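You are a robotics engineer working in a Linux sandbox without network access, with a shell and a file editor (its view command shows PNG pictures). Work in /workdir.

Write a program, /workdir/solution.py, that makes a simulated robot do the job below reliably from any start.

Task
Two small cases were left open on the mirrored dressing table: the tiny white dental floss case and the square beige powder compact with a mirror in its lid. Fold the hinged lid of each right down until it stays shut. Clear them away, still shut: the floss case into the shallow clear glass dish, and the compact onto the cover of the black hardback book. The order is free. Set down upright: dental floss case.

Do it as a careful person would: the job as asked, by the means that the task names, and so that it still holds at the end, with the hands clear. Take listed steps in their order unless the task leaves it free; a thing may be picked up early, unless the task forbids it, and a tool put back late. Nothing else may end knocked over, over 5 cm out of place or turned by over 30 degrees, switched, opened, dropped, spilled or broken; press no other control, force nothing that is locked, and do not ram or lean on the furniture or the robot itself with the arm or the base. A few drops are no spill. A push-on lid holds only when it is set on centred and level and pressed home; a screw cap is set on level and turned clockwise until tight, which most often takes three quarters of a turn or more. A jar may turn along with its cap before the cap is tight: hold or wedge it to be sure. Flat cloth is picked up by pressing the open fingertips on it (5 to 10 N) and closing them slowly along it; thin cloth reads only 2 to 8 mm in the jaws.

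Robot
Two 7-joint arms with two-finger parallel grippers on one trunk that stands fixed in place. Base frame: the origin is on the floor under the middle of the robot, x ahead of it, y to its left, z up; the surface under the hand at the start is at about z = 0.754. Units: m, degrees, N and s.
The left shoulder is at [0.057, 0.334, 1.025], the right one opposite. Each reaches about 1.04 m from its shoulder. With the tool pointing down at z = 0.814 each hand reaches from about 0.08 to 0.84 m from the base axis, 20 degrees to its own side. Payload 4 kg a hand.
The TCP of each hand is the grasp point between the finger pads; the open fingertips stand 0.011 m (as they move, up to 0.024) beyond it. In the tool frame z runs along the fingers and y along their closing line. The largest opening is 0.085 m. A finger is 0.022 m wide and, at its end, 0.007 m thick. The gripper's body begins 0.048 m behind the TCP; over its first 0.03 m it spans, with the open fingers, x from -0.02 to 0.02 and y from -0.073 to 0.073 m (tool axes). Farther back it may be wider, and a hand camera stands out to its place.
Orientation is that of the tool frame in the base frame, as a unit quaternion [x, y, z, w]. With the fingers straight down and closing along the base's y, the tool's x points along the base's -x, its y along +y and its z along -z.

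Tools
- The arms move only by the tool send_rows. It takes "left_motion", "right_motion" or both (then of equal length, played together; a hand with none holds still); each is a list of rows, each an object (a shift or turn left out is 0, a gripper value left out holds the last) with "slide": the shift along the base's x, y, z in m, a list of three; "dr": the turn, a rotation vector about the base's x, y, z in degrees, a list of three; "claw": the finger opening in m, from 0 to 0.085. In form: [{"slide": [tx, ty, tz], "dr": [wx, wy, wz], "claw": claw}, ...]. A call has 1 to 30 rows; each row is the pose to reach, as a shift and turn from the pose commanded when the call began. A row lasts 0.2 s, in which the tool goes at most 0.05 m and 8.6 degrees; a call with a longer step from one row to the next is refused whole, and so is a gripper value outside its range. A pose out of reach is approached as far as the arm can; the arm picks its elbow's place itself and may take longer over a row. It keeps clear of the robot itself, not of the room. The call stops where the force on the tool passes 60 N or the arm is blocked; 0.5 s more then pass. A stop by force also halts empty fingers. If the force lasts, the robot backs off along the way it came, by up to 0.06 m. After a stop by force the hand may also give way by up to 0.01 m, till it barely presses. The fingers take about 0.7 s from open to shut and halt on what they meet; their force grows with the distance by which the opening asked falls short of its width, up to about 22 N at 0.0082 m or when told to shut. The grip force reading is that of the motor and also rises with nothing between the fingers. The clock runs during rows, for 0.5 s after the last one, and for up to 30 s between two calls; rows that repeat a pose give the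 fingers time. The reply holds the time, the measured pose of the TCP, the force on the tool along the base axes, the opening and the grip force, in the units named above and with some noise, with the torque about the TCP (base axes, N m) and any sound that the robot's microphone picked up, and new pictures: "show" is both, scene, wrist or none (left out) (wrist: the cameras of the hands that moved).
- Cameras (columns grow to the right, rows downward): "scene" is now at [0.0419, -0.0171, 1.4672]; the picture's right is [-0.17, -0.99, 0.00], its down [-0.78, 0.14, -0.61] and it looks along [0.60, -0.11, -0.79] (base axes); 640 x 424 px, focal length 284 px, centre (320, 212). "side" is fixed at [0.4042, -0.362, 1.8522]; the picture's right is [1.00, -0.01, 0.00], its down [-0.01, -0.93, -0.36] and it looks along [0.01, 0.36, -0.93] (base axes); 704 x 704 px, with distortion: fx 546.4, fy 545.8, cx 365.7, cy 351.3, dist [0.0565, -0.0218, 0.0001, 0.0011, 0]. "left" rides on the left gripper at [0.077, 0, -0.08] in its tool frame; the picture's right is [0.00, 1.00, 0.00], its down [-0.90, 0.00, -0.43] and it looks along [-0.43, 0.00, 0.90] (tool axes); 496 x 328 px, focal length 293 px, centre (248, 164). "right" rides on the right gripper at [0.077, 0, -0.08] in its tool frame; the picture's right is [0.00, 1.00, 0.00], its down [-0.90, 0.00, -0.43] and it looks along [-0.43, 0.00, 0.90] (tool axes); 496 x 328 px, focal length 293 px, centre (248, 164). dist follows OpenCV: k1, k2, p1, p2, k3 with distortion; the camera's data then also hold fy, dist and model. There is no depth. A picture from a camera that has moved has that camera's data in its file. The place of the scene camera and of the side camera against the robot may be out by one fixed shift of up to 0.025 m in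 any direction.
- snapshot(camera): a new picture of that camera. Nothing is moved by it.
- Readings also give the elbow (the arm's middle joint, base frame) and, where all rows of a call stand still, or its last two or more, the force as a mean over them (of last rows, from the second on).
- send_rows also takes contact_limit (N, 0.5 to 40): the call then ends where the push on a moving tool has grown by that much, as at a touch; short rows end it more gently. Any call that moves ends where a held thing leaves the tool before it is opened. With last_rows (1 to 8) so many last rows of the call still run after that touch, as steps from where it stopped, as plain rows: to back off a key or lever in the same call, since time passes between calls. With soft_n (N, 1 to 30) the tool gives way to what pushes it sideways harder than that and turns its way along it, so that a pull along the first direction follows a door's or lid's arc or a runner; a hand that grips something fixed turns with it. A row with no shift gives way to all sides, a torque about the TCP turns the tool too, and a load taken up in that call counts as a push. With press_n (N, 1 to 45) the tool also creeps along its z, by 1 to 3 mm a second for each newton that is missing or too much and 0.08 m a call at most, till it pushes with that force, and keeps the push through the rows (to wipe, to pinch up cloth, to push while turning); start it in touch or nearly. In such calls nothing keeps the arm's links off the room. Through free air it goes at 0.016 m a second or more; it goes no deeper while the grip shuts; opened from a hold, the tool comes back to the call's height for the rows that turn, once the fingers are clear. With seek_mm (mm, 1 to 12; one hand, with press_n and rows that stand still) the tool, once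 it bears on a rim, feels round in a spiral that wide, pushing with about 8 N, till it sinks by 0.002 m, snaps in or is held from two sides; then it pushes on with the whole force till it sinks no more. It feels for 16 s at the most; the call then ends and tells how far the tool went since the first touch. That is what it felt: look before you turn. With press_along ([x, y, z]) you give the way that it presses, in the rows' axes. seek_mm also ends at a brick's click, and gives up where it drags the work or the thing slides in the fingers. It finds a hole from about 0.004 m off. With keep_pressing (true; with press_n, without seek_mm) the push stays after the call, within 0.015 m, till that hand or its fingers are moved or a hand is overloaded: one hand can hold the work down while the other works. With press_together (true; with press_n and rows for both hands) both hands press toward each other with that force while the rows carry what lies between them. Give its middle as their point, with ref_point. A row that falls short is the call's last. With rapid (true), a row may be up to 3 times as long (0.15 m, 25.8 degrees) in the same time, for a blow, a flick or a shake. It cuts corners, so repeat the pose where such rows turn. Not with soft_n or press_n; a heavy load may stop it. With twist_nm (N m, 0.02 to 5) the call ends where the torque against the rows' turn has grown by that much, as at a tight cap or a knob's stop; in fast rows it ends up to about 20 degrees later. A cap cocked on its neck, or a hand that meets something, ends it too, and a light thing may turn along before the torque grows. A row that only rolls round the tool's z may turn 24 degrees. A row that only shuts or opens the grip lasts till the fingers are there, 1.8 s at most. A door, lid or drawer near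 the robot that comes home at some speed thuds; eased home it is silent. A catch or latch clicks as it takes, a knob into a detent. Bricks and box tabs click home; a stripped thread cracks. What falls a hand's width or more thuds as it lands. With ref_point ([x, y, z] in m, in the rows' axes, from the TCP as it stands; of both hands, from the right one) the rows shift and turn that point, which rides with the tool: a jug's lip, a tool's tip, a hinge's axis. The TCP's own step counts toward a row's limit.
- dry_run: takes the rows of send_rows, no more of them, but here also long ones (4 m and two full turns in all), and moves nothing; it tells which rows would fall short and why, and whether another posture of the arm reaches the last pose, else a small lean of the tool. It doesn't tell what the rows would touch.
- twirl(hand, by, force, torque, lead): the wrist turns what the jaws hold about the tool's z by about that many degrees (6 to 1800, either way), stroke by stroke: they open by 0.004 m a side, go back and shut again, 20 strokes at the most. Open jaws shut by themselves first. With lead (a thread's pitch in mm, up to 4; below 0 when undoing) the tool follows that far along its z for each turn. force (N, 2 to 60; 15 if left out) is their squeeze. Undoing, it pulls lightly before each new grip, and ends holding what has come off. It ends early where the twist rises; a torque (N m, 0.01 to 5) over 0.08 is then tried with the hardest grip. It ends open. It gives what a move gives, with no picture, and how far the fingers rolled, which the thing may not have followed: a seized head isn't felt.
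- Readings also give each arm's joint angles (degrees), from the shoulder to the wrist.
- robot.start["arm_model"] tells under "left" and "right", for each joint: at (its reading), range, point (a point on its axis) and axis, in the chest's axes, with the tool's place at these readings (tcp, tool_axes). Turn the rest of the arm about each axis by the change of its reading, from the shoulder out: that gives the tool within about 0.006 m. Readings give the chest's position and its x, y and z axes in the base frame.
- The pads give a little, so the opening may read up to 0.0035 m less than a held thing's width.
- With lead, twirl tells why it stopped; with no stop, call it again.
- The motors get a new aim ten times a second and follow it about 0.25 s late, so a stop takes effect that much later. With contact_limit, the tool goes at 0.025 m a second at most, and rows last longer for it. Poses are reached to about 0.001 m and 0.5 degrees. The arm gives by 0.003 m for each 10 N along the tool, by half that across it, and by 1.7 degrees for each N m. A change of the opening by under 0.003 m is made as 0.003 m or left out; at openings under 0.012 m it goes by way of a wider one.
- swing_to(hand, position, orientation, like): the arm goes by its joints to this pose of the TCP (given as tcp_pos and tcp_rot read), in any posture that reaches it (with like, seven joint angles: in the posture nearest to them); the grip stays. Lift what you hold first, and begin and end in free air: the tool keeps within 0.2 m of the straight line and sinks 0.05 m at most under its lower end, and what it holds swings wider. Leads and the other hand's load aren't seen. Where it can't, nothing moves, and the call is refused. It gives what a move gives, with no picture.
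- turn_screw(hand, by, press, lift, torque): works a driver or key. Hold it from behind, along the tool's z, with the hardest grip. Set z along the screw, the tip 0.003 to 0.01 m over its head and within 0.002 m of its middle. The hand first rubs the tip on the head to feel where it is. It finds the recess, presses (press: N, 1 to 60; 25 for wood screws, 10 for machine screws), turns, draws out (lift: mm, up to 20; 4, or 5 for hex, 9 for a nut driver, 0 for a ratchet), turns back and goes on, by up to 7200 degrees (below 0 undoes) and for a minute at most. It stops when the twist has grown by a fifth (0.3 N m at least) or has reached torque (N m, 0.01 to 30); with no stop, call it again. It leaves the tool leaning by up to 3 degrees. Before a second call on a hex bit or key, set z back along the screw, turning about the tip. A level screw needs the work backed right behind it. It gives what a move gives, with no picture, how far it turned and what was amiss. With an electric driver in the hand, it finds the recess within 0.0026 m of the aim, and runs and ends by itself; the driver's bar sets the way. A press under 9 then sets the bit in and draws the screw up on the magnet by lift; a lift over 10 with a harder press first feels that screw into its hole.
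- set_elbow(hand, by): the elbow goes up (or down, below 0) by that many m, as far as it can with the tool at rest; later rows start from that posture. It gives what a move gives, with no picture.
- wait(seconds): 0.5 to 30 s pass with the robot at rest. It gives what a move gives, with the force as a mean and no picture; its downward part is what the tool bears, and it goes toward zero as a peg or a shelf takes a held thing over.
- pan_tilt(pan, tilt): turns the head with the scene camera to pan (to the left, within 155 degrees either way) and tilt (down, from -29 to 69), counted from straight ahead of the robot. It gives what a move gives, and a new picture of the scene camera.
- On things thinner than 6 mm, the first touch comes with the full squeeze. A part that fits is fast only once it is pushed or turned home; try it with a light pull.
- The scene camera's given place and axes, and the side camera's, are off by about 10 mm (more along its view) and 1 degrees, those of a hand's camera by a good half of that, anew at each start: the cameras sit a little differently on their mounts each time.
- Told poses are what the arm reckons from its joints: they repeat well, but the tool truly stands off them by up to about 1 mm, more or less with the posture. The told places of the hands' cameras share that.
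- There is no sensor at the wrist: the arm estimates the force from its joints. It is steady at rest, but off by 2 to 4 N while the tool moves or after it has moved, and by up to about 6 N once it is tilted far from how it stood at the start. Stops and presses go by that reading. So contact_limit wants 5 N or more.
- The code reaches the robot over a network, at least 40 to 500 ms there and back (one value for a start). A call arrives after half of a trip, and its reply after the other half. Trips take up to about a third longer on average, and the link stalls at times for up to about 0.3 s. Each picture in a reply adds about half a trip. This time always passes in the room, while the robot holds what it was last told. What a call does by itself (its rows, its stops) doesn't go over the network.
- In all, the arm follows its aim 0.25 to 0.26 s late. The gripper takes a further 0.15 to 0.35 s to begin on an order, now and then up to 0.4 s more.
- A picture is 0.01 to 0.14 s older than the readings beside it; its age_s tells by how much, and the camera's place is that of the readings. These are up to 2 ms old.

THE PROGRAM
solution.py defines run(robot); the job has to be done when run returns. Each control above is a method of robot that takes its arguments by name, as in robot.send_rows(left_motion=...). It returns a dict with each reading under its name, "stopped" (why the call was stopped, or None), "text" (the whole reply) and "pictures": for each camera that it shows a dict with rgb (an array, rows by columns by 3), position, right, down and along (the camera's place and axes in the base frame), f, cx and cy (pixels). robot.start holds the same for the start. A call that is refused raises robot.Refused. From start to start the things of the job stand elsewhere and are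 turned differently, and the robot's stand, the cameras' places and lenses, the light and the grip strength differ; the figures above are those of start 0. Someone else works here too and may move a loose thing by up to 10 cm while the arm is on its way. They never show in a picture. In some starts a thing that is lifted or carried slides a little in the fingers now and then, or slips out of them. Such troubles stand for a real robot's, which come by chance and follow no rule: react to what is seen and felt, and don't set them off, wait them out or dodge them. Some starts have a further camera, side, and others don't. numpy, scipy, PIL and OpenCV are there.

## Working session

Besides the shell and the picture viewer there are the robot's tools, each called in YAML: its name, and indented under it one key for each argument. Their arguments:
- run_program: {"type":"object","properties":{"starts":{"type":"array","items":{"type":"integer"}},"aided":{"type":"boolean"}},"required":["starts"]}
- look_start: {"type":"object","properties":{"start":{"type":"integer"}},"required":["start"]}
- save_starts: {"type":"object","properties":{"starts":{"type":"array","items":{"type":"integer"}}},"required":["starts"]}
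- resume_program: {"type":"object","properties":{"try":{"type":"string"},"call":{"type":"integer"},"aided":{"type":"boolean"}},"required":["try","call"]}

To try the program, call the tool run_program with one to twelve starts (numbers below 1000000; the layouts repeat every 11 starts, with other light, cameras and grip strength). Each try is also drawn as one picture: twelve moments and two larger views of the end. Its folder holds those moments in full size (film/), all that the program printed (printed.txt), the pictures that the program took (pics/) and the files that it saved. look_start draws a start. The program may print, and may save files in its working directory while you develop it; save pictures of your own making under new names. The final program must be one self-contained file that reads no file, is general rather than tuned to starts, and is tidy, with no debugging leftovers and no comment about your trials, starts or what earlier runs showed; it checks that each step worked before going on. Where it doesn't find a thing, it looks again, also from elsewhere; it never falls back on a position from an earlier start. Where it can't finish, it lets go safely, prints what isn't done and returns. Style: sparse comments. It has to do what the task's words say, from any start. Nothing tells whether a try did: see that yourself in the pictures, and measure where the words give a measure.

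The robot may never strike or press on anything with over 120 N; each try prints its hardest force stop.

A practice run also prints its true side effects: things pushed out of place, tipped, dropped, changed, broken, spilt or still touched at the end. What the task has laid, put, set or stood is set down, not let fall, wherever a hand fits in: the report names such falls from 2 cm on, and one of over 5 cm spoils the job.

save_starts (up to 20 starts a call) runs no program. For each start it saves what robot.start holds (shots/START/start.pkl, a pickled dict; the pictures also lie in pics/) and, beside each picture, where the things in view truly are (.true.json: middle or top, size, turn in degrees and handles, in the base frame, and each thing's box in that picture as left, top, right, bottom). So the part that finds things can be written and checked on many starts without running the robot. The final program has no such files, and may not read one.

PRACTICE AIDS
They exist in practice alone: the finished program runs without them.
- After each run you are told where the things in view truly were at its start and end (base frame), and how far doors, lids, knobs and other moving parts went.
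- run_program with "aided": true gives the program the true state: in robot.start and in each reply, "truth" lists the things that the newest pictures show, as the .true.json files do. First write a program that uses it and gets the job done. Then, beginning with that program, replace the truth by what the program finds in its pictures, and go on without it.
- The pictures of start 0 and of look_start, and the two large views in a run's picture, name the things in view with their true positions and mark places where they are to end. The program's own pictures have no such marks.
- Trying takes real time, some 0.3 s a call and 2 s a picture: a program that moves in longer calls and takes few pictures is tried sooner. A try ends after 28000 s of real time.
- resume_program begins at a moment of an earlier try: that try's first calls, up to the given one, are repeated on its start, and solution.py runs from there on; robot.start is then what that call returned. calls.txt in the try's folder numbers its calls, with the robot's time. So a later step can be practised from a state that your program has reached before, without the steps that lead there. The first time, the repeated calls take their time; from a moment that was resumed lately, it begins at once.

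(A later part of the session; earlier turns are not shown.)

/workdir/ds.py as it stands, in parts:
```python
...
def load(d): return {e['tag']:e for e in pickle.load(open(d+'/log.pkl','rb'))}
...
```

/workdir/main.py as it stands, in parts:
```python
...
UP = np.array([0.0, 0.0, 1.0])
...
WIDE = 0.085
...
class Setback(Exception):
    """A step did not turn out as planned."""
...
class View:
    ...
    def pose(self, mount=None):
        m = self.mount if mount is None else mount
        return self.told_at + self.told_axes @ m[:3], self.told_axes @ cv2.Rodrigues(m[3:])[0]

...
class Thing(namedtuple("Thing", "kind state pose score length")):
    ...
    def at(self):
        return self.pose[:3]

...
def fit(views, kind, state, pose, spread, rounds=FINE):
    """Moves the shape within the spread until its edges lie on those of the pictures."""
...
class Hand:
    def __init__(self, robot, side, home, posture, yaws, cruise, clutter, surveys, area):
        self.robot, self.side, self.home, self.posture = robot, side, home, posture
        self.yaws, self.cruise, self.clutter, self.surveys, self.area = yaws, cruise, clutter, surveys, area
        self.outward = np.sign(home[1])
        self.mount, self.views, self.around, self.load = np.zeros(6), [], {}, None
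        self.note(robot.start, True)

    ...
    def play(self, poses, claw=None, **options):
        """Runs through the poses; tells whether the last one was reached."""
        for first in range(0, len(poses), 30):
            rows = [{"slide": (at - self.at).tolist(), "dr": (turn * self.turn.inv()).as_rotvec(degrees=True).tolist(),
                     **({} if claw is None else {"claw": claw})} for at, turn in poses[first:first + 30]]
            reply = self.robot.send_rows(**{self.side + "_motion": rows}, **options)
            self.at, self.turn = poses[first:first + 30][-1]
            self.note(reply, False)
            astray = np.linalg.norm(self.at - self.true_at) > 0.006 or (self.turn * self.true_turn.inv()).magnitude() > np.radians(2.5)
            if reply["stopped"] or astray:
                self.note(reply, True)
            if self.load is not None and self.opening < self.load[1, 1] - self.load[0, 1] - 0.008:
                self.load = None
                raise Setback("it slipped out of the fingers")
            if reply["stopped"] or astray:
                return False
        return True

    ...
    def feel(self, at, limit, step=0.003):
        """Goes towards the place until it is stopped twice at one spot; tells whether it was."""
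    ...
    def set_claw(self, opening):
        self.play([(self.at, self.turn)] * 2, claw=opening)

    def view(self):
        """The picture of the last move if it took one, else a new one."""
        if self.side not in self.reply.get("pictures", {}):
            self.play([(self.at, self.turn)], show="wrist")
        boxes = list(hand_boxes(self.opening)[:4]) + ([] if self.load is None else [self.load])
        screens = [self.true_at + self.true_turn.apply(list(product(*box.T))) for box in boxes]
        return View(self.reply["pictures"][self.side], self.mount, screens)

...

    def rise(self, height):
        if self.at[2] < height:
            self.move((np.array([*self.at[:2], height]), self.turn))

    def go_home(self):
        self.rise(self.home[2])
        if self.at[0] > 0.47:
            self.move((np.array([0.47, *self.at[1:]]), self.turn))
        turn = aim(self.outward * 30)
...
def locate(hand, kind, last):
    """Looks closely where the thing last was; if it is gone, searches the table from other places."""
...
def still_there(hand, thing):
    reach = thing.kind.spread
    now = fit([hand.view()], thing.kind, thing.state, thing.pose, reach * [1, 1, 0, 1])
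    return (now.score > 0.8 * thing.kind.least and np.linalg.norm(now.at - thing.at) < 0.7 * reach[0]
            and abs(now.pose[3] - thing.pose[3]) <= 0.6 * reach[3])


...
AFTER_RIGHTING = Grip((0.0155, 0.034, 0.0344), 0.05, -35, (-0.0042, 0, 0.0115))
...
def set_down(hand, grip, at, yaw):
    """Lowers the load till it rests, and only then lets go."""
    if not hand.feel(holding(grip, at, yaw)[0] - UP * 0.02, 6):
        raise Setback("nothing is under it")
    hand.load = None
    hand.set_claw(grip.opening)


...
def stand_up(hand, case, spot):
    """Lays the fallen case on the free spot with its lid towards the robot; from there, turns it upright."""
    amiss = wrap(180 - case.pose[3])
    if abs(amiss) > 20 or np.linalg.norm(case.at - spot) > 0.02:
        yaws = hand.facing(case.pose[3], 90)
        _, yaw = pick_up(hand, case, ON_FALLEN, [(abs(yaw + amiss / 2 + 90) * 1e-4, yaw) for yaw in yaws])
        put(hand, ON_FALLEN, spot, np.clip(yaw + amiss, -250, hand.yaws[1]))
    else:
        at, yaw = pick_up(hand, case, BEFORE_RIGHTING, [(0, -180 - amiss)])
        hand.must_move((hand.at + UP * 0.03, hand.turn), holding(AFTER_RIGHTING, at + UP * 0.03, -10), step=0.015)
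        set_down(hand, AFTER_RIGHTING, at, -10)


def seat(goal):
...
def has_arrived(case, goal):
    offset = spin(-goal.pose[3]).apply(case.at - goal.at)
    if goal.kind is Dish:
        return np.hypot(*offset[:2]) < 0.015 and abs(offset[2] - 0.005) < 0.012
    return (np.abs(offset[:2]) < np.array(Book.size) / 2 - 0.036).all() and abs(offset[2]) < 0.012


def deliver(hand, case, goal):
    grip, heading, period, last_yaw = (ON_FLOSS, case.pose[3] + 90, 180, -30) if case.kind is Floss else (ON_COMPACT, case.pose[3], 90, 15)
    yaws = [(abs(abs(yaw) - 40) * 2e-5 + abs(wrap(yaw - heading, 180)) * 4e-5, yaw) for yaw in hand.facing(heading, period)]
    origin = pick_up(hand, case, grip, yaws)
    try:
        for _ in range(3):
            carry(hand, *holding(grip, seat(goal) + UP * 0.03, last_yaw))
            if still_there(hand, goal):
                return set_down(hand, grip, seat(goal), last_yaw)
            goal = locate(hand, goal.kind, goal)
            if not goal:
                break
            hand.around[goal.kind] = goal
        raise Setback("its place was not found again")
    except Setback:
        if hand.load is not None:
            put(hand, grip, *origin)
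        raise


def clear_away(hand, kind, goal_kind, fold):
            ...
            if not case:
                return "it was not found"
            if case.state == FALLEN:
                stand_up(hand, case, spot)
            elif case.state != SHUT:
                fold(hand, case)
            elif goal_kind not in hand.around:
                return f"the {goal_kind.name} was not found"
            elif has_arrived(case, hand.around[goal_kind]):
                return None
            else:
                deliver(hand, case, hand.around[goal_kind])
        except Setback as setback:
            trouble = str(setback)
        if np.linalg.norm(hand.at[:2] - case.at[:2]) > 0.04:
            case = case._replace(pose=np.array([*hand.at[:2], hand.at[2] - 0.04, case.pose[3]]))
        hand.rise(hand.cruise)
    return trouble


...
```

```bash
cd /workdir && cat dbg.py lv.sh lg.py t_chk.py t_log.py; ls runs
```

```text
# ---- development only ----
import pickle as _pk, time as _tm, traceback as _tb
_LOG=[]; _K={}; _F=[None]; _T=[0]
def _p(*a): print(f'{_T[0]:6.1f}',*a,file=_F[0],flush=True)
def _r(x,n=4): return np.round(np.array(x,float),n).tolist()
_NAMES={'floss case':('dental floss case','floss case lid',-90),'powder compact':('powder compact','powder compact lid',0),'glass dish':('crystal dish',None,0),'black book':('black hardback book',None,0),'bottle':('bottle cap',None,0)}
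def _tr(kind):
    n,l,off=_NAMES[kind.name]; t=_K.get(n)
    return '' if not t else f"| true {t['centre']} h={wrap(t['yaw']+off):.0f} tilt={t['tilt']} z={t['foot_top_z']} lid={_K.get(l,{}).get('now')}"
def _d(t): return None if not t else f"state={t.state} {_r(t.pose[:3])} h={wrap(t.pose[3]):.1f} sc={t.score:.2f} ev={t.evidence*1000:.0f}"
class _Rb:
    def __init__(s,r): s.r=r; s.start=r.start; s.Refused=r.Refused; s.n=0
    def __getattr__(s,k):
        def f(**kw):
            try: r=getattr(s.r,k)(**kw)
            except s.r.Refused as e: _p('REFUSED',k,e); raise
            s.n+=1; _T[0]=r.get('time_s',_T[0])
            for t in r.get('truth') or []: _K[t['name']]=t
            side='left' if 'left_motion' in kw or kw.get('hand')=='left' or kw.get('camera')=='left' else 'right'
            if k!='dry_run':
                _p(f'  #{s.n}',k[:5],side[0],len(kw.get(side+'_motion',[])),'at',r[side+'_tcp_pos'],'F',r[side+'_wrist_force'],'w',r[side+'_grip_width'],'j',[round(v) for v in r[side+'_joint angles']][3:],*([ 'STOP:',r['stopped']] if r['stopped'] else []),*(['HEARD:',r['heard']] if r.get('heard') else []))
            return r
        return f
_view=Hand.view
def _v(s):
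    v=_view(s); v.idx=len(_LOG)
    _LOG.append(dict(hand=s.side,pic=s.reply['pictures'][s.side],screens=v.screens,mount=s.mount,truth=dict(_K),t=_T[0],pos=s.true_at,rot=s.true_turn.as_quat(),w=s.opening)); return v
Hand.view=_v
_find=find
def find(views,kind,area,last=None):
    t=_find(views,kind,area,last); _p('FIND',kind.name,[v.idx for v in views],_d(t),_tr(kind)); return t
_fit=fit; _LF=[None]
def fit(*a,**k):
    _LF[0]=_fit(*a,**k); return _LF[0]
_st=still_there
def still_there(hand,thing,*a):
    ok=_st(hand,thing,*a); _p('CHECK',thing.kind.name,len(_LOG)-1,ok,_d(_LF[0]),'shift',_r((_LF[0].pose-thing.pose)*[1e3,1e3,1e3,1],1),_tr(thing.kind)); return ok
def _wrapf(name):
    f=globals()[name]
    def g(*a,**k):
        _p('>>',name)
        try: return f(*a,**k)
        except Setback as e: _p('!!',name,e); raise
    globals()[name]=g
for _n in ('fold_floss','fold_compact','press_down','pick_up','carry','set_down','stand_up'):
    if _n in globals(): _wrapf(_n)
_run=run
def run(robot):
    _F[0]=open('log.txt','w')
    try: _run(_Rb(robot))
    except Exception: _tb.print_exc(file=_F[0]); raise
    finally:
        _pk.dump(_LOG,open('log.pkl','wb')); _F[0].close()
#!/bin/bash
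# lv.sh run from to : condensed log
sed -E 's/STOP: stopped in row [0-9]+ \((left|right) hand\): /STOP /; s/the force on the tool changed by as much.*tool got/touch/; s/send_ //; s/state=//; s/ ev=[-0-9]+//; s/tilt=0 //; s/floss case/floss/; s/powder compact/compact/' runs/$1/log.txt | awk -v a=${2:-0} -v b=${3:-9999} '$1>=a && $1<=b' | cut -c1-175
import pickle,numpy as np,cv2,sys,glob
from main import *
from mk import sheet
def L(d): return pickle.load(open(glob.glob(f'runs/{d}')[0]+'/log.pkl','rb'))
def V(e): return View(e['pic'],e['mount'],e['screens'])
def crop(v,at,half=48,sc=5,thing=None,label=''):
    uv=v.project(np.array(at)); o=np.clip(np.round(uv).astype(int)-half,-190,600)
    pad=cv2.copyMakeBorder(v.rgb,200,500,200,500,0)
    im=cv2.resize(pad[o[1]+200:o[1]+200+2*half,o[0]+200:o[0]+200+2*half],None,fx=sc,fy=sc,interpolation=cv2.INTER_CUBIC)
    if thing:
        S=thing.kind.shape(thing.state); T=spin(thing.pose[3]); seen=S.seen_from(T.inv().apply(v.pose()[0]-thing.at))
        for q in v.project(thing.point(S.points[seen])):
            cv2.circle(im,tuple(np.round(((q-o+.5)*sc-.5)*8).astype(int)),8,(255,0,0),-1,cv2.LINE_AA,3)
    cv2.putText(im,label,(2,14),0,.5,(255,255,0),1)
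    return im
if __name__=='__main__':
    d=sys.argv[1]; E=L(d); ims=[]
    for i in [int(a) for a in sys.argv[2].split(',')]:
        if len(sys.argv)>3: ims.append(crop(V(E[i]),np.array(E[i]['truth'][sys.argv[3]]['centre'])+UP*.005,int(sys.argv[4]),240/int(sys.argv[4]),label=str(i)))
        else:
            im=E[i]['pic']['rgb'].copy(); cv2.putText(im,str(i),(2,14),0,.5,(255,255,0),1); ims.append(im)
    sheet(ims,min(4,len(ims)),'v/a.png')
import re,sys
from lg import *
np.set_printoptions(precision=2,suppress=True,linewidth=220)
rng=np.random.default_rng(0); KK={'glass dish':Dish,'black book':Book,'floss case':Floss,'powder compact':Compact}
R={}
for d in sys.argv[1:]:
  for dd in sorted(glob.glob('runs/'+d)):
    dd=dd[5:]; E=L(dd)
    for l in open(f'runs/{dd}/log.txt'):
        m=re.search(r'CHECK (\w+ \w+) (\d+) (\w+) state=(-?\d+) (\[.*?\]) h=([-\d.]+) sc=([-\d.]+).*shift (\[.*?\]) \| true (\[.*?\]) h=(-?\d+)',l)
        if not m: continue
        K=KK[m[1]]; v=V(E[int(m[2])]); st=int(m[4]); pose=np.array([*eval(m[5]),float(m[6])]); tr=np.array(eval(m[9]))
        if np.linalg.norm(pose[:2]-tr[:2])>.008 or (st>0 and abs(wrap(pose[3]-int(m[10])))>20): continue
        neg=[]
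        for k in range(8):
            a=rng.uniform(0,6.3); r=rng.uniform(.03,.1)
            neg.append(fit([v],K,st,pose+[r*np.cos(a),r*np.sin(a),0,0],K.spread*[1,1,0,1]).score)
        R.setdefault((K.name,min(st,1)),[]).append((float(m[7]),np.linalg.norm(eval(m[8])[:2]),neg))
for k,r in R.items():
    print(k,len(r),'pos',np.sort([a[0] for a in r])[:6],'shift',np.sort([a[1] for a in r])[-4:],'neg pct50/90/97/100',np.percentile([a[2] for a in r],[50,90,97,100]))
import re,sys,time
from lg import *
import main as M
np.set_printoptions(precision=1,suppress=True,linewidth=220)
def truth_of(T,K):
    t=T['dental floss case' if K is Floss else 'powder compact']; l=T['floss case lid' if K is Floss else 'powder compact lid']
    c=np.array(t['centre'])
    if K is Floss and t['tilt']>60 and t['tilt']<120:
        u=np.array(l['centre'])-c; h=np.degrees(np.arctan2(u[1],u[0])); h=t['yaw']+round((h-t['yaw'])/90)*90
        return -1,np.array([*(c+spin(h).apply([.0037,0,0]))[:2],t['foot_top_z'][0],h])
    return l['now'],np.array([*c[:2],t['foot_top_z'][0],t['yaw']-(90 if K is Floss else 0)])
ALL=[];OUT=[];_f=M.fit
def _g(*a,**k):
    t=_f(*a,**k); len(a)==5 and ALL.append((t.state,t.pose.copy(),t.score,t.length)); return t
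if __name__=='__main__':
 M.fit=_g
 only=sys.argv[1]
 for d in sys.argv[2:]:
  for dd in sorted(glob.glob('runs/'+d)):
    dd=dd[5:]; E=L(dd); seen={}
    for l in open(f'runs/{dd}/log.txt'):
        m=re.search(r'FIND (floss case|powder compact) (\[[\d, ]+\])',l)
        if not m or m[1][0] not in only: continue
        idx=eval(m[2]); K=Floss if m[1][0]=='f' else Compact
        try: st,pose=truth_of(E[idx[-1]]['truth'],K)
        except KeyError: continue
        key=(K,len(idx),round(st),tuple(np.round(pose[:2]/.02)))
        seen[key]=seen.get(key,0)+1
        if seen[key]>2: continue
        vs=[V(E[i]) for i in idx]; t0=time.time()
        area=near(pose+[.02,-.02,0,0],.13) if len(idx)==3 else ([(0.38, 0.8), (-0.68, 0.2)] if K is Floss else [(0.36, 0.95), (0.05, 0.7)])
        ALL.clear(); b=find(vs,K,area); OUT.append((dd,K.name[0],idx,st,pose,list(ALL)))
        if b:
            e=(b.pose-pose)*[1e3,1e3,1e3,1]; e[3]=wrap(e[3],360 if b.state else (180 if K is Floss else 90))
            bad=abs(b.state-st)>8 or (b.state<0)!=(st<0) or np.abs(e[:2]).max()>3.5 or abs(e[2])>5 or abs(e[3])>5
        print(dd,K.name[0],idx[0],len(idx),round(st),b and f'{b.state} {b.score:.2f} {e}',f'{time.time()-t0:.1f}s','BAD' if not b or bad else '')
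 pickle.dump(OUT,open(f'/tmp/hyp_{only}.pkl','wb'))
002_start3
003_start0
004_start0
005_start4
005_start9
006_start0
007_start11
007_start3
008_start0
008_start1
008_start2
008_start3
009_start15
009_start16
009_start17
009_start18
009_start19
009_start21
009_start23
009_start9
010_start0
010_start9
011_start0
011_start9
012_start0
012_start1
012_start2
012_start3
012_start4
012_start5
013_start1
```

```bash
cd /workdir && cp main.py main_v2.py && python - <<'EOF'
s=open('main.py').read()
def rep(a,b):
    global s
    assert s.count(a)==1,(a,s.count(a))
    s=s.replace(a,b)
rep('''self.mount, self.views, self.around, self.load = np.zeros(6), [], {}, None''','''self.mount, self.views, self.around, self.load, self.alarms = np.zeros(6), [], {}, None, 0''')
rep('''    reach = thing.kind.spread
    now = fit([hand.view()], thing.kind, thing.state, thing.pose, reach * [1, 1, 0, 1])
    return (now.score > 0.8 * thing.kind.least and np.linalg.norm(now.at - thing.at) < 0.7 * reach[0]
            and abs(now.pose[3] - thing.pose[3]) <= 0.6 * reach[3])
''','''    """Checks one picture; grows milder with each alarm, so that a poor view cannot hold up the job."""
    now = fit([hand.view()], thing.kind, thing.state, thing.pose, thing.kind.spread * [0.6, 0.6, 0, 0.4])
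    seen = now.score > thing.score * min(0.65, 0.8 ** (hand.alarms + 1))
    hand.alarms += not seen
    return seen
''')
rep('''    def rise(self, height):
        if self.at[2] < height:
''','''    def rise(self, height):
        """Goes straight up; a load that is still held is first lowered till it rests, and let go."""
        if self.load is not None:
            self.load = None
            self.feel(self.at - UP * 0.3, 6, step=0.005)
            self.set_claw(min(self.opening + 0.016, WIDE))
        if self.at[2] < height:
''')
rep('''        set_down(hand, AFTER_RIGHTING, at, -10)
''','''        set_down(hand, AFTER_RIGHTING, at, -10)
        hand.go_home()
''')
rep('''            elif has_arrived(case, hand.around[goal_kind]):
                return None
            else:
                deliver(hand, case, hand.around[goal_kind])
''','''            elif not has_arrived(case, hand.around[goal_kind]):
                deliver(hand, case, hand.around[goal_kind])
            elif still_there(hand, hand.around[goal_kind]):
                return None
            else:
                find_again(hand, goal_kind)
''')
rep('''def deliver(hand, case, goal):
''','''def find_again(hand, kind):
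    goal = locate(hand, kind, hand.around[kind])
    if not goal:
        raise Setback(f"the {kind.name} was not found again")
    hand.around[kind] = goal
    return goal


def deliver(hand, case, goal):
''')
rep('''            goal = locate(hand, goal.kind, goal)
            if not goal:
                break
            hand.around[goal.kind] = goal
        raise Setback("its place was not found again")
''','''            goal = find_again(hand, goal.kind)
        raise Setback(f"the {goal.kind.name} was not where it had been seen")
''')
rep('''        if np.linalg.norm(hand.at[:2] - case.at[:2]) > 0.04:
            case = case._replace(pose=np.array([*hand.at[:2], hand.at[2] - 0.04, case.pose[3]]))
''','''        if hand.held_at is not None:
            case, hand.held_at = case._replace(pose=np.array([*hand.held_at - UP * 0.02, case.pose[3]])), None
''')
rep('''            if self.load is not None and self.opening < self.load[1, 1] - self.load[0, 1] - 0.008:
                self.load = None
                raise Setback("it slipped out of the fingers")
''','''            if self.load is not None:
                self.held_at = self.true_at
                if self.opening < self.load[1, 1] - self.load[0, 1] - 0.008:
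                    self.load = None
                    raise Setback("it slipped out of the fingers")
''')
rep('''        self.mount, self.views, self.around, self.load, self.alarms = np.zeros(6), [], {}, None, 0
''','''        self.mount, self.views, self.around, self.alarms = np.zeros(6), [], {}, 0
        self.load = self.held_at = None
''')
open('main.py','w').write(s)
EOF
cat main.py dbg.py > solution.py; python -c "import solution"; ./lv.sh 013_start1 0 200 | grep -v '  #' | head -60
```

```text
 134.0 FIND floss [0, 1, 2, 3, 4, 5] -1 [0.5315, -0.038, 0.7504] h=97.1 sc=0.47 | true [0.532, -0.041, 0.761] h=98 tilt=90 z=[0.754, 0.769] lid=1.0
 134.0 FIND glass dish [0, 1, 2, 3, 4, 5] 0 [0.5079, -0.3938, 0.7976] h=0.0 sc=0.22 | true [0.509, -0.394, 0.816] h=160 z=[0.8, 0.831] lid=None
 150.3 FIND glass dish [6, 7, 8] 0 [0.5082, -0.3937, 0.7987] h=0.0 sc=0.22 | true [0.509, -0.394, 0.816] h=160 z=[0.8, 0.831] lid=None
 160.8 FIND floss [9, 10, 11] -1 [0.5311, -0.0378, 0.7529] h=97.6 sc=0.58 | true [0.532, -0.041, 0.761] h=98 tilt=90 z=[0.754, 0.769] lid=1.0
 160.8 >> stand_up
 160.8 >> pick_up
 160.8 >> press_down
 168.4 CHECK floss 12 True -1 [0.53, -0.0378, 0.7529] h=96.2 sc=0.57 shift [-1.1, 0.0, 0.0, -1.4] | true [0.532, -0.041, 0.761] h=98 tilt=90 z=[0.754, 0.769] lid=1.0
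 178.4 CHECK floss 13 True -1 [0.5323, -0.0365, 0.7533] h=100.0 sc=0.50 shift [1.2, 1.3, 0.0, 2.5] | true [0.533, -0.04, 0.761] h=98 tilt=90 z=[0.754, 0.769] lid=0.1
 180.6 >> carry
 184.0 >> set_down
 196.1 FIND floss [14, 15, 16] -1 [0.5309, -0.0368, 0.7526] h=179.5 sc=0.56 | true [0.535, -0.036, 0.761] h=-180 tilt=90 z=[0.754, 0.769] lid=0.0
 196.1 >> stand_up
 196.1 >> pick_up
 196.1 >> press_down
```

```bash
cd /workdir && sed -i 's/\*hand.held_at - UP \* 0.02/*hand.held_at - UP * 0.03/' main.py && cat main.py dbg.py > solution.py
```

```text
(no output)
```

run_program:
  starts: [100,101,102,103,104,105]
  aided: true

```text
start 100: the program ran to its end; ended at 250 s after 95 calls; force stops 0; side effects: none; picture: runs/014_start100/film.png
truly, at the start (base frame, m): floss case lid middle [0.534, -0.187, 0.781], turned to 100.7 degrees (shut 0.0, open 115.0); powder compact lid middle [0.593, 0.368, 0.845], turned to 100.0 degrees (shut 0.0, open 125.0); dental floss case middle [0.534, -0.17, 0.767], turned -178.0 degrees; crystal dish middle [0.509, -0.394, 0.816], turned 160.0 degrees; powder compact middle [0.55, 0.37, 0.805], turned 177.0 degrees; black hardback book middle [0.787, 0.389, 0.878], turned 180.0 degrees; bottle cap middle [0.636, 0.33, 0.932], turned -150.0 degrees; splash mask bottle middle [0.636, 0.33, 0.867], turned -150.0 degrees; jar lid middle [0.666, 0.368, 0.829], turned -90.0 degrees; small glass jar middle [0.666, 0.368, 0.816], turned -90.0 degrees; jar lid middle [0.649, 0.16, 0.774], turned -90.0 degrees; black jar middle [0.649, 0.16, 0.766], turned -90.0 degrees; gold beaded ring middle [0.74, 0.162, 0.837], turned 180.0 degrees; gold bead bracelet middle [0.759, 0.223, 0.839], turned -140.0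 degrees; torn-off sachet strip middle [0.607, -0.064, 0.754], its own corners [[0.654, -0.044, 0.754], [0.549, -0.062, 0.754], [0.547, -0.085, 0.754], [0.67, -0.063, 0.754]], 100% lying open; torn mask sachet middle [0.57, 0.055, 0.758], its own corners [[0.64, -0.01, 0.757], [0.644, 0.115, 0.757], [0.503, 0.119, 0.76], [0.497, -0.005, 0.759]], 100% lying open
truly, at the end (base frame, m): floss case lid middle [0.507, -0.394, 0.834], turned to -0.0 degrees (shut 0.0, open 115.0); powder compact lid middle [0.779, 0.406, 0.901], turned to -0.0 degrees (shut 0.0, open 125.0); dental floss case middle [0.507, -0.394, 0.818], turned -30.0 degrees; crystal dish middle [0.509, -0.394, 0.816], turned 160.0 degrees; powder compact middle [0.779, 0.406, 0.892], turned -165.0 degrees; black hardback book middle [0.787, 0.389, 0.878], turned 180.0 degrees; bottle cap middle [0.636, 0.33, 0.932], turned -150.0 degrees; splash mask bottle middle [0.636, 0.33, 0.867], turned -150.0 degrees; jar lid middle [0.666, 0.368, 0.829], turned -90.0 degrees; small glass jar middle [0.666, 0.368, 0.816], turned -90.0 degrees; torn-off sachet strip middle [0.607, -0.064, 0.754], its own corners [[0.654, -0.044, 0.754], [0.549, -0.062, 0.754], [0.547, -0.085, 0.754], [0.67, -0.063, 0.754]], 100% lying open; jar lid middle [0.615, 0.59, 0.839], turned -90.0 degrees; bamboo stirrer middle [0.491, 0.61, 0.803], turned 3.0 degrees; jar lid middle [0.649, 0.16, 0.774], turned -90.0 degrees; book cover middle [0.788, 0.389, 0.886], turned to -0.0 degrees (shut 0.0, open 175.0); black jar middle [0.649, 0.16, 0.766], turned -90.0 degrees
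truly, parts that move: floss case lid turns from 0 (shut) to 115 (open) degrees: 100.7 at the start, -0 to 100.7 on the way, -0 at the end; powder compact lid turns from 0 (shut) to 125 (open) degrees: 100 at the start, -0 to 100 on the way, -0 at the end; book cover turns from 0 (shut) to 175 (open) degrees: -0 at the start, -0 to -0 on the way, -0 at the end; dressing table wide drawer slides from 0 (shut) to 257 (open) mm: 0 at the start, 0 to 0 on the way, 0 at the end; dressing table top right drawer slides from 0 (shut) to 273 (open) mm: 0 at the start, 0 to 0 on the way, 0 at the end; dressing table second right drawer slides from 0 (shut) to 273 (open) mm: 0 at the start, 0 to 0 on the way, 0 at the end; jewelry box top drawer slides from 0 (shut) to 95 (open) mm: 0 at the start, 0 to 0 on the way, 0 at the end; dressing table top left drawer slides from 0 (shut) to 273 (open) mm: 0 at the start, 0 to 0 on the way, 0 at the end
The floss case is shut and in its place.
The powder compact is shut and in its place.

start 101: the program ran to its end; ended at 268 s after 94 calls; force stops 0; side effects: none; picture: runs/014_start101/film.png
truly, at the start (base frame, m): floss case lid middle [0.511, -0.038, 0.781], turned to 100.7 degrees (shut 0.0, open 115.0); powder compact lid middle [0.536, 0.385, 0.845], turned to 100.0 degrees (shut 0.0, open 125.0); dental floss case middle [0.511, -0.055, 0.767], turned -1.0 degrees; crystal dish middle [0.577, -0.376, 0.816], turned -41.0 degrees; powder compact middle [0.509, 0.352, 0.805], turned -129.0 degrees; black hardback book middle [0.787, 0.389, 0.878], turned 180.0 degrees; bottle cap middle [0.636, 0.33, 0.932], turned -150.0 degrees; splash mask bottle middle [0.636, 0.33, 0.867], turned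 -150.0 degrees; torn-off sachet strip middle [0.607, -0.064, 0.754], its own corners [[0.654, -0.044, 0.754], [0.549, -0.062, 0.754], [0.547, -0.085, 0.754], [0.67, -0.063, 0.754]], 100% lying open; jar lid middle [0.666, 0.368, 0.829], turned -90.0 degrees; torn mask sachet middle [0.57, 0.055, 0.758], its own corners [[0.64, -0.01, 0.757], [0.644, 0.115, 0.757], [0.503, 0.119, 0.76], [0.497, -0.005, 0.759]], 100% lying open; used backing paper middle [0.594, 0.051, 0.763], its own corners [[0.531, 0.093, 0.764], [0.545, 0.095, 0.764], [0.583, -0.001, 0.765], [0.568, -0.003, 0.761]], 58% lying open; small glass jar middle [0.666, 0.368, 0.816], turned -90.0 degrees; jar lid middle [0.649, 0.16, 0.774], turned -90.0 degrees; flower stopper middle [0.741, 0.066, 0.851], turned -128.0 degrees; black jar middle [0.649, 0.16, 0.766], turned -90.0 degrees
truly, at the end (base frame, m): floss case lid middle [0.577, -0.378, 0.834], turned to 0.0 degrees (shut 0.0, open 115.0); powder compact lid middle [0.778, 0.405, 0.901], turned to -0.0 degrees (shut 0.0, open 125.0); dental floss case middle [0.577, -0.378, 0.818], turned -30.0 degrees; crystal dish middle [0.577, -0.376, 0.816], turned -41.0 degrees; powder compact middle [0.779, 0.405, 0.892], turned -165.0 degrees; black hardback book middle [0.787, 0.389, 0.878], turned 180.0 degrees; bottle cap middle [0.636, 0.33, 0.932], turned -150.0 degrees; splash mask bottle middle [0.636, 0.33, 0.867], turned -150.0 degrees; jar lid middle [0.666, 0.368, 0.829], turned -90.0 degrees; small glass jar middle [0.666, 0.368, 0.816], turned -90.0 degrees; torn-off sachet strip middle [0.607, -0.064, 0.754], its own corners [[0.654, -0.044, 0.754], [0.549, -0.062, 0.754], [0.547, -0.085, 0.754], [0.67, -0.063, 0.754]], 100% lying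 open; jar lid middle [0.615, 0.59, 0.839], turned -90.0 degrees; bamboo stirrer middle [0.491, 0.61, 0.803], turned 3.0 degrees; jar lid middle [0.649, 0.16, 0.774], turned -90.0 degrees; book cover middle [0.788, 0.389, 0.886], turned to -0.0 degrees (shut 0.0, open 175.0); black jar middle [0.649, 0.16, 0.766], turned -90.0 degrees
truly, parts that move: floss case lid turns from 0 (shut) to 115 (open) degrees: 100.7 at the start, -0 to 100.9 on the way, 0 at the end; powder compact lid turns from 0 (shut) to 125 (open) degrees: 100 at the start, -0 to 100 on the way, -0 at the end; book cover turns from 0 (shut) to 175 (open) degrees: -0 at the start, -0 to -0 on the way, -0 at the end; dressing table wide drawer slides from 0 (shut) to 257 (open) mm: 0 at the start, 0 to 0 on the way, 0 at the end; dressing table top right drawer slides from 0 (shut) to 273 (open) mm: 0 at the start, 0 to 0 on the way, 0 at the end; dressing table second right drawer slides from 0 (shut) to 273 (open) mm: 0 at the start, 0 to 0 on the way, 0 at the end; jewelry box top drawer slides from 0 (shut) to 95 (open) mm: 0 at the start, 0 to 0 on the way, 0 at the end; dressing table top left drawer slides from 0 (shut) to 273 (open) mm: 0 at the start, 0 to 0 on the way, 0 at the end
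The floss case is shut and in its place.
The powder compact is shut and in its place.

start 102: the program ran to its end; ended at 406 s after 130 calls; force stops 0; side effects: none; picture: runs/014_start102/film.png
truly, at the start (base frame, m): floss case lid middle [0.559, -0.046, 0.781], turned to 100.7 degrees (shut 0.0, open 115.0); powder compact lid middle [0.536, 0.415, 0.845], turned to 100.0 degrees (shut 0.0, open 125.0); dental floss case middle [0.566, -0.061, 0.767], turned 25.0 degrees; crystal dish middle [0.663, -0.348, 0.816], turned -5.0 degrees; powder compact middle [0.508, 0.448, 0.805], turned 131.0 degrees; black hardback book middle [0.787, 0.439, 0.878], turned 180.0 degrees; bottle cap middle [0.636, 0.38, 0.932], turned -150.0 degrees; splash mask bottle middle [0.636, 0.38, 0.867], turned -150.0 degrees; jar lid middle [0.666, 0.418, 0.829], turned -90.0 degrees; small glass jar middle [0.666, 0.418, 0.816], turned -90.0 degrees; jar lid middle [0.649, 0.21, 0.774], turned -90.0 degrees; torn-off sachet strip middle [0.607, -0.014, 0.754], its own corners [[0.654, 0.006, 0.754], [0.549, -0.012, 0.754], [0.547, -0.035, 0.754], [0.67, -0.013, 0.754]], 100% lying open; torn mask sachet middle [0.57, 0.105, 0.758], its own corners [[0.64, 0.04, 0.757], [0.644, 0.165, 0.757], [0.503, 0.169, 0.76], [0.498, 0.045, 0.759]], 100% lying open; black jar middle [0.649, 0.21, 0.766], turned -90.0 degrees; used backing paper middle [0.594, 0.101, 0.763], its own corners [[0.531, 0.143, 0.764], [0.545, 0.145, 0.764], [0.583, 0.049, 0.765], [0.568, 0.047, 0.761]], 58% lying open; gold beaded ring middle [0.74, 0.212, 0.837], turned 180.0 degrees
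truly, at the end (base frame, m): floss case lid middle [0.691, -0.395, 0.836], turned to 18.3 degrees (shut 0.0, open 115.0); powder compact lid middle [0.779, 0.454, 0.907], turned to 9.8 degrees (shut 0.0, open 125.0); dental floss case middle [0.692, -0.393, 0.818], turned 150.0 degrees; crystal dish middle [0.697, -0.385, 0.816], turned 4.0 degrees; powder compact middle [0.779, 0.454, 0.892], turned 106.0 degrees; black hardback book middle [0.787, 0.439, 0.878], turned 180.0 degrees; bottle cap middle [0.636, 0.38, 0.932], turned -150.0 degrees; splash mask bottle middle [0.636, 0.38, 0.867], turned -150.0 degrees; jar lid middle [0.666, 0.418, 0.829], turned -90.0 degrees; small glass jar middle [0.666, 0.418, 0.816], turned -90.0 degrees; jar lid middle [0.649, 0.21, 0.774], turned -90.0 degrees; black jar middle [0.649, 0.21, 0.766], turned -90.0 degrees; small picture frame middle [0.683, -0.478, 0.856], turned -123.0 degrees; gold beaded ring middle [0.74, 0.212, 0.837], turned 180.0 degrees; torn mask sachet middle [0.57, 0.105, 0.758], its own corners [[0.64, 0.04, 0.757], [0.644, 0.165, 0.757], [0.503, 0.169, 0.76], [0.498, 0.045, 0.759]], 100% lying open; gold bead bracelet middle [0.759, 0.273, 0.839], turned -140.0 degrees
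truly, parts that move: floss case lid turns from 0 (shut) to 115 (open) degrees: 100.7 at the start, -0 to 101.1 on the way, 18.3 at the end; powder compact lid turns from 0 (shut) to 125 (open) degrees: 100 at the start, -0 to 100 on the way, 9.8 at the end; dressing table top right drawer slides from 0 (shut) to 273 (open) mm: 0 at the start, 0 to 0 on the way, 0 at the end; dressing table wide drawer slides from 0 (shut) to 257 (open) mm: 0 at the start, 0 to 0 on the way, 0 at the end; dressing table second right drawer slides from 0 (shut) to 273 (open) mm: 0 at the start, 0 to 0 on the way, 0 at the end; book cover turns from 0 (shut) to 175 (open) degrees: -0 at the start, -0 to -0 on the way, -0 at the end; jewelry box top drawer slides from 0 (shut) to 95 (open) mm: 0 at the start, 0 to 0 on the way, 0 at the end; dressing table top left drawer slides from 0 (shut) to 273 (open) mm: 0 at the start, 0 to 0 on the way, 0 at the end
Not done with the floss case: it was not found.
The powder compact is shut and in its place.

start 103: the program ran to its end; ended at 287 s after 109 calls; force stops 0; side effects: none; picture: runs/014_start103/film.png
truly, at the start (base frame, m): floss case lid middle [0.451, -0.22, 0.781], turned to 100.7 degrees (shut 0.0, open 115.0); powder compact lid middle [0.502, 0.339, 0.845], turned to 100.0 degrees (shut 0.0, open 125.0); dental floss case middle [0.468, -0.224, 0.767], turned 76.0 degrees; crystal dish middle [0.524, -0.379, 0.816], turned 40.0 degrees; powder compact middle [0.467, 0.364, 0.805], turned 144.0 degrees; black hardback book middle [0.737, 0.389, 0.878], turned 180.0 degrees; bottle cap middle [0.586, 0.33, 0.932], turned -150.0 degrees; splash mask bottle middle [0.586, 0.33, 0.867],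 turned -150.0 degrees; jar lid middle [0.616, 0.368, 0.829], turned -90.0 degrees; small glass jar middle [0.616, 0.368, 0.816], turned -90.0 degrees; book cover middle [0.738, 0.389, 0.886], turned to -0.0 degrees (shut 0.0, open 175.0); jar lid middle [0.599, 0.16, 0.774], turned -90.0 degrees; gold bead bracelet middle [0.709, 0.223, 0.839], turned -140.0 degrees; torn-off sachet strip middle [0.557, -0.064, 0.754], its own corners [[0.604, -0.044, 0.754], [0.499, -0.062, 0.754], [0.497, -0.085, 0.754], [0.62, -0.063, 0.754]], 100% lying open; gold beaded ring middle [0.69, 0.162, 0.837], turned 180.0 degrees; black jar middle [0.599, 0.16, 0.766], turned -90.0 degrees
truly, at the end (base frame, m): floss case lid middle [0.52, -0.273, 0.781], turned to 103.3 degrees (shut 0.0, open 115.0); powder compact lid middle [0.728, 0.404, 0.901], turned to -0.0 degrees (shut 0.0, open 125.0); dental floss case middle [0.534, -0.283, 0.767], turned 53.0 degrees; crystal dish middle [0.524, -0.379, 0.816], turned 40.0 degrees; powder compact middle [0.728, 0.404, 0.892], turned -165.0 degrees; black hardback book middle [0.737, 0.389, 0.878], turned 180.0 degrees; bottle cap middle [0.586, 0.33, 0.932], turned -150.0 degrees; splash mask bottle middle [0.586, 0.33, 0.867], turned -150.0 degrees; jar lid middle [0.616, 0.368, 0.829], turned -90.0 degrees; small glass jar middle [0.616, 0.368, 0.816], turned -90.0 degrees; book cover middle [0.738, 0.389, 0.886], turned to -0.0 degrees (shut 0.0, open 175.0); jar lid middle [0.599, 0.16, 0.774], turned -90.0 degrees; torn-off sachet strip middle [0.557, -0.064, 0.754], its own corners [[0.604, -0.044, 0.754], [0.499, -0.062, 0.754], [0.497, -0.085, 0.754], [0.62, -0.063, 0.754]], 100% lying open; jar lid middle [0.565, 0.59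, 0.839], turned -90.0 degrees; gold bead bracelet middle [0.709, 0.223, 0.839], turned -140.0 degrees; gold beaded ring middle [0.69, 0.162, 0.837], turned 180.0 degrees
truly, parts that move: floss case lid turns from 0 (shut) to 115 (open) degrees: 100.7 at the start, 100.7 to 103.3 on the way, 103.3 at the end; powder compact lid turns from 0 (shut) to 125 (open) degrees: 100 at the start, -0 to 100 on the way, -0 at the end; book cover turns from 0 (shut) to 175 (open) degrees: -0 at the start, -0 to -0 on the way, -0 at the end; dressing table top right drawer slides from 0 (shut) to 273 (open) mm: 0 at the start, 0 to 0 on the way, 0 at the end; dressing table wide drawer slides from 0 (shut) to 257 (open) mm: 0 at the start, 0 to 0 on the way, 0 at the end; jewelry box top drawer slides from 0 (shut) to 95 (open) mm: 0 at the start, 0 to 0 on the way, 0 at the end; dressing table top left drawer slides from 0 (shut) to 273 (open) mm: 0 at the start, 0 to 0 on the way, 0 at the end
Not done with the floss case: there is no room for the hand.
The powder compact is shut and in its place.

start 104: the program ran to its end; ended at 262 s after 95 calls; force stops 0; side effects: none; picture: runs/014_start104/film.png
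truly, at the start (base frame, m): floss case lid middle [0.51, -0.162, 0.781], turned to 100.7 degrees (shut 0.0, open 115.0); powder compact lid middle [0.568, 0.306, 0.845], turned to 100.0 degrees (shut 0.0, open 125.0); dental floss case middle [0.507, -0.145, 0.767], turned -168.0 degrees; crystal dish middle [0.524, -0.432, 0.816], turned -52.0 degrees; powder compact middle [0.53, 0.325, 0.805], turned 153.0 degrees; black hardback book middle [0.787, 0.389, 0.878], turned 180.0 degrees; bottle cap middle [0.636, 0.33, 0.932], turned -150.0 degrees; splash mask bottle middle [0.636, 0.33, 0.867], turned -150.0 degrees; torn-off sachet strip middle [0.607, -0.064, 0.754], its own corners [[0.654, -0.044, 0.754], [0.549, -0.062, 0.754], [0.547, -0.085, 0.754], [0.67, -0.063, 0.754]], 100% lying open; torn mask sachet middle [0.57, 0.055, 0.758], its own corners [[0.64, -0.01, 0.757], [0.644, 0.115, 0.757], [0.503, 0.119, 0.76], [0.497, -0.005, 0.759]], 100% lying open; used backing paper middle [0.594, 0.051, 0.763], its own corners [[0.531, 0.093, 0.764], [0.545, 0.095, 0.764], [0.583, -0.001, 0.765], [0.568, -0.003, 0.761]], 58% lying open; jar lid middle [0.666, 0.368, 0.829], turned -90.0 degrees; small glass jar middle [0.666, 0.368, 0.816], turned -90.0 degrees; flower stopper middle [0.741, 0.066, 0.851], turned -128.0 degrees; jar lid middle [0.649, 0.16, 0.774], turned -90.0 degrees; gold beaded ring middle [0.74, 0.162, 0.837], turned 180.0 degrees
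truly, at the end (base frame, m): floss case lid middle [0.524, -0.433, 0.834], turned to -0.0 degrees (shut 0.0, open 115.0); powder compact lid middle [0.779, 0.404, 0.901], turned to -0.0 degrees (shut 0.0, open 125.0); dental floss case middle [0.524, -0.433, 0.818], turned -31.0 degrees; crystal dish middle [0.524, -0.432, 0.816], turned -52.0 degrees; powder compact middle [0.779, 0.404, 0.892], turned -165.0 degrees; black hardback book middle [0.787, 0.389, 0.878], turned 180.0 degrees; bottle cap middle [0.636, 0.33, 0.932], turned -150.0 degrees; splash mask bottle middle [0.636, 0.33, 0.867], turned -150.0 degrees; jar lid middle [0.666, 0.368, 0.829], turned -90.0 degrees; small glass jar middle [0.666, 0.368, 0.816], turned -90.0 degrees; torn-off sachet strip middle [0.607, -0.064, 0.754], its own corners [[0.654, -0.044, 0.754], [0.549, -0.062, 0.754], [0.547, -0.085, 0.754], [0.67, -0.063, 0.754]], 100% lying open; jar lid middle [0.615, 0.59, 0.839], turned -90.0 degrees; bamboo stirrer middle [0.491, 0.61, 0.803], turned 3.0 degrees; jar lid middle [0.649, 0.16, 0.774], turned -90.0 degrees; book cover middle [0.788, 0.389, 0.886], turned to -0.0 degrees (shut 0.0, open 175.0); clay mask jar middle [0.615, 0.59, 0.821], turned -90.0 degrees
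truly, parts that move: floss case lid turns from 0 (shut) to 115 (open) degrees: 100.7 at the start, -0 to 100.8 on the way, -0 at the end; powder compact lid turns from 0 (shut) to 125 (open) degrees: 100 at the start, -0 to 100 on the way, -0 at the end; book cover turns from 0 (shut) to 175 (open) degrees: -0 at the start, -0 to -0 on the way, -0 at the end; dressing table wide drawer slides from 0 (shut) to 257 (open) mm: 0 at the start, 0 to 0 on the way, 0 at the end; dressing table top right drawer slides from 0 (shut) to 273 (open) mm: 0 at the start, 0 to 0 on the way, 0 at the end; dressing table second right drawer slides from 0 (shut) to 273 (open) mm: 0 at the start, 0 to 0 on the way, 0 at the end; jewelry box top drawer slides from 0 (shut) to 95 (open) mm: 0 at the start, 0 to 0 on the way, 0 at the end; dressing table top left drawer slides from 0 (shut) to 273 (open) mm: 0 at the start, 0 to 0 on the way, 0 at the end
The floss case is shut and in its place.
The powder compact is shut and in its place.

start 105: the program ran to its end; ended at 290 s after 106 calls; force stops 0; side effects: none; picture: runs/014_start105/film.png
truly, at the start (base frame, m): floss case lid middle [0.528, -0.087, 0.781], turned to 100.7 degrees (shut 0.0, open 115.0); powder compact lid middle [0.518, 0.378, 0.845], turned to 100.0 degrees (shut 0.0, open 125.0); dental floss case middle [0.527, -0.104, 0.767], turned -4.0 degrees; crystal dish middle [0.498, -0.436, 0.816], turned -178.0 degrees; powder compact middle [0.49, 0.346, 0.805], turned -131.0 degrees; black hardback book middle [0.737, 0.389, 0.878], turned 180.0 degrees; bottle cap middle [0.586, 0.33, 0.932], turned -150.0 degrees; splash mask bottle middle [0.586, 0.33, 0.867], turned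 -150.0 degrees; jar lid middle [0.616, 0.368, 0.829], turned -90.0 degrees; small glass jar middle [0.616, 0.368, 0.816], turned -90.0 degrees; book cover middle [0.738, 0.389, 0.886], turned to -0.0 degrees (shut 0.0, open 175.0); jar lid middle [0.565, 0.59, 0.839], turned -90.0 degrees; torn-off sachet strip middle [0.557, -0.064, 0.754], its own corners [[0.604, -0.044, 0.754], [0.499, -0.062, 0.754], [0.497, -0.085, 0.754], [0.62, -0.063, 0.754]], 100% lying open; gold bead bracelet middle [0.709, 0.223, 0.839], turned -140.0 degrees; jar lid middle [0.599, 0.16, 0.774], turned -90.0 degrees; green hardback book middle [0.736, 0.403, 0.852], turned -180.0 degrees
truly, at the end (base frame, m): floss case lid middle [0.498, -0.438, 0.834], turned to -0.0 degrees (shut 0.0, open 115.0); powder compact lid middle [0.727, 0.406, 0.901], turned to -0.0 degrees (shut 0.0, open 125.0); dental floss case middle [0.498, -0.438, 0.818], turned -30.0 degrees; crystal dish middle [0.498, -0.436, 0.816], turned -178.0 degrees; powder compact middle [0.728, 0.406, 0.892], turned -165.0 degrees; black hardback book middle [0.737, 0.389, 0.878], turned 180.0 degrees; bottle cap middle [0.586, 0.33, 0.932], turned -150.0 degrees; splash mask bottle middle [0.586, 0.33, 0.867], turned -150.0 degrees; jar lid middle [0.616, 0.368, 0.829], turned -90.0 degrees; small glass jar middle [0.616, 0.368, 0.816], turned -90.0 degrees; book cover middle [0.738, 0.389, 0.886], turned to -0.0 degrees (shut 0.0, open 175.0); torn-off sachet strip middle [0.557, -0.064, 0.754], its own corners [[0.604, -0.044, 0.754], [0.499, -0.062, 0.754], [0.497, -0.085, 0.754], [0.62, -0.063, 0.754]], 100% lying open; jar lid middle [0.599, 0.16, 0.774], turned -90.0 degrees; jar lid middle [0.565, 0.59,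 0.839], turned -90.0 degrees; gold bead bracelet middle [0.709, 0.223, 0.839], turned -140.0 degrees; gold beaded ring middle [0.69, 0.162, 0.837], turned 180.0 degrees
truly, parts that move: floss case lid turns from 0 (shut) to 115 (open) degrees: 100.7 at the start, -0 to 101.4 on the way, -0 at the end; powder compact lid turns from 0 (shut) to 125 (open) degrees: 100 at the start, -0 to 100 on the way, -0 at the end; book cover turns from 0 (shut) to 175 (open) degrees: -0 at the start, -0 to -0 on the way, -0 at the end; dressing table top right drawer slides from 0 (shut) to 273 (open) mm: 0 at the start, 0 to 0 on the way, 0 at the end; dressing table wide drawer slides from 0 (shut) to 257 (open) mm: 0 at the start, 0 to 0 on the way, 0 at the end; dressing table second right drawer slides from 0 (shut) to 273 (open) mm: 0 at the start, 0 to 0 on the way, 0 at the end; jewelry box top drawer slides from 0 (shut) to 95 (open) mm: 0 at the start, 0 to 0 on the way, 0 at the end; dressing table top left drawer slides from 0 (shut) to 273 (open) mm: 0 at the start, 0 to 0 on the way, 0 at the end
The floss case is shut and in its place.
The powder compact is shut and in its place.
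```

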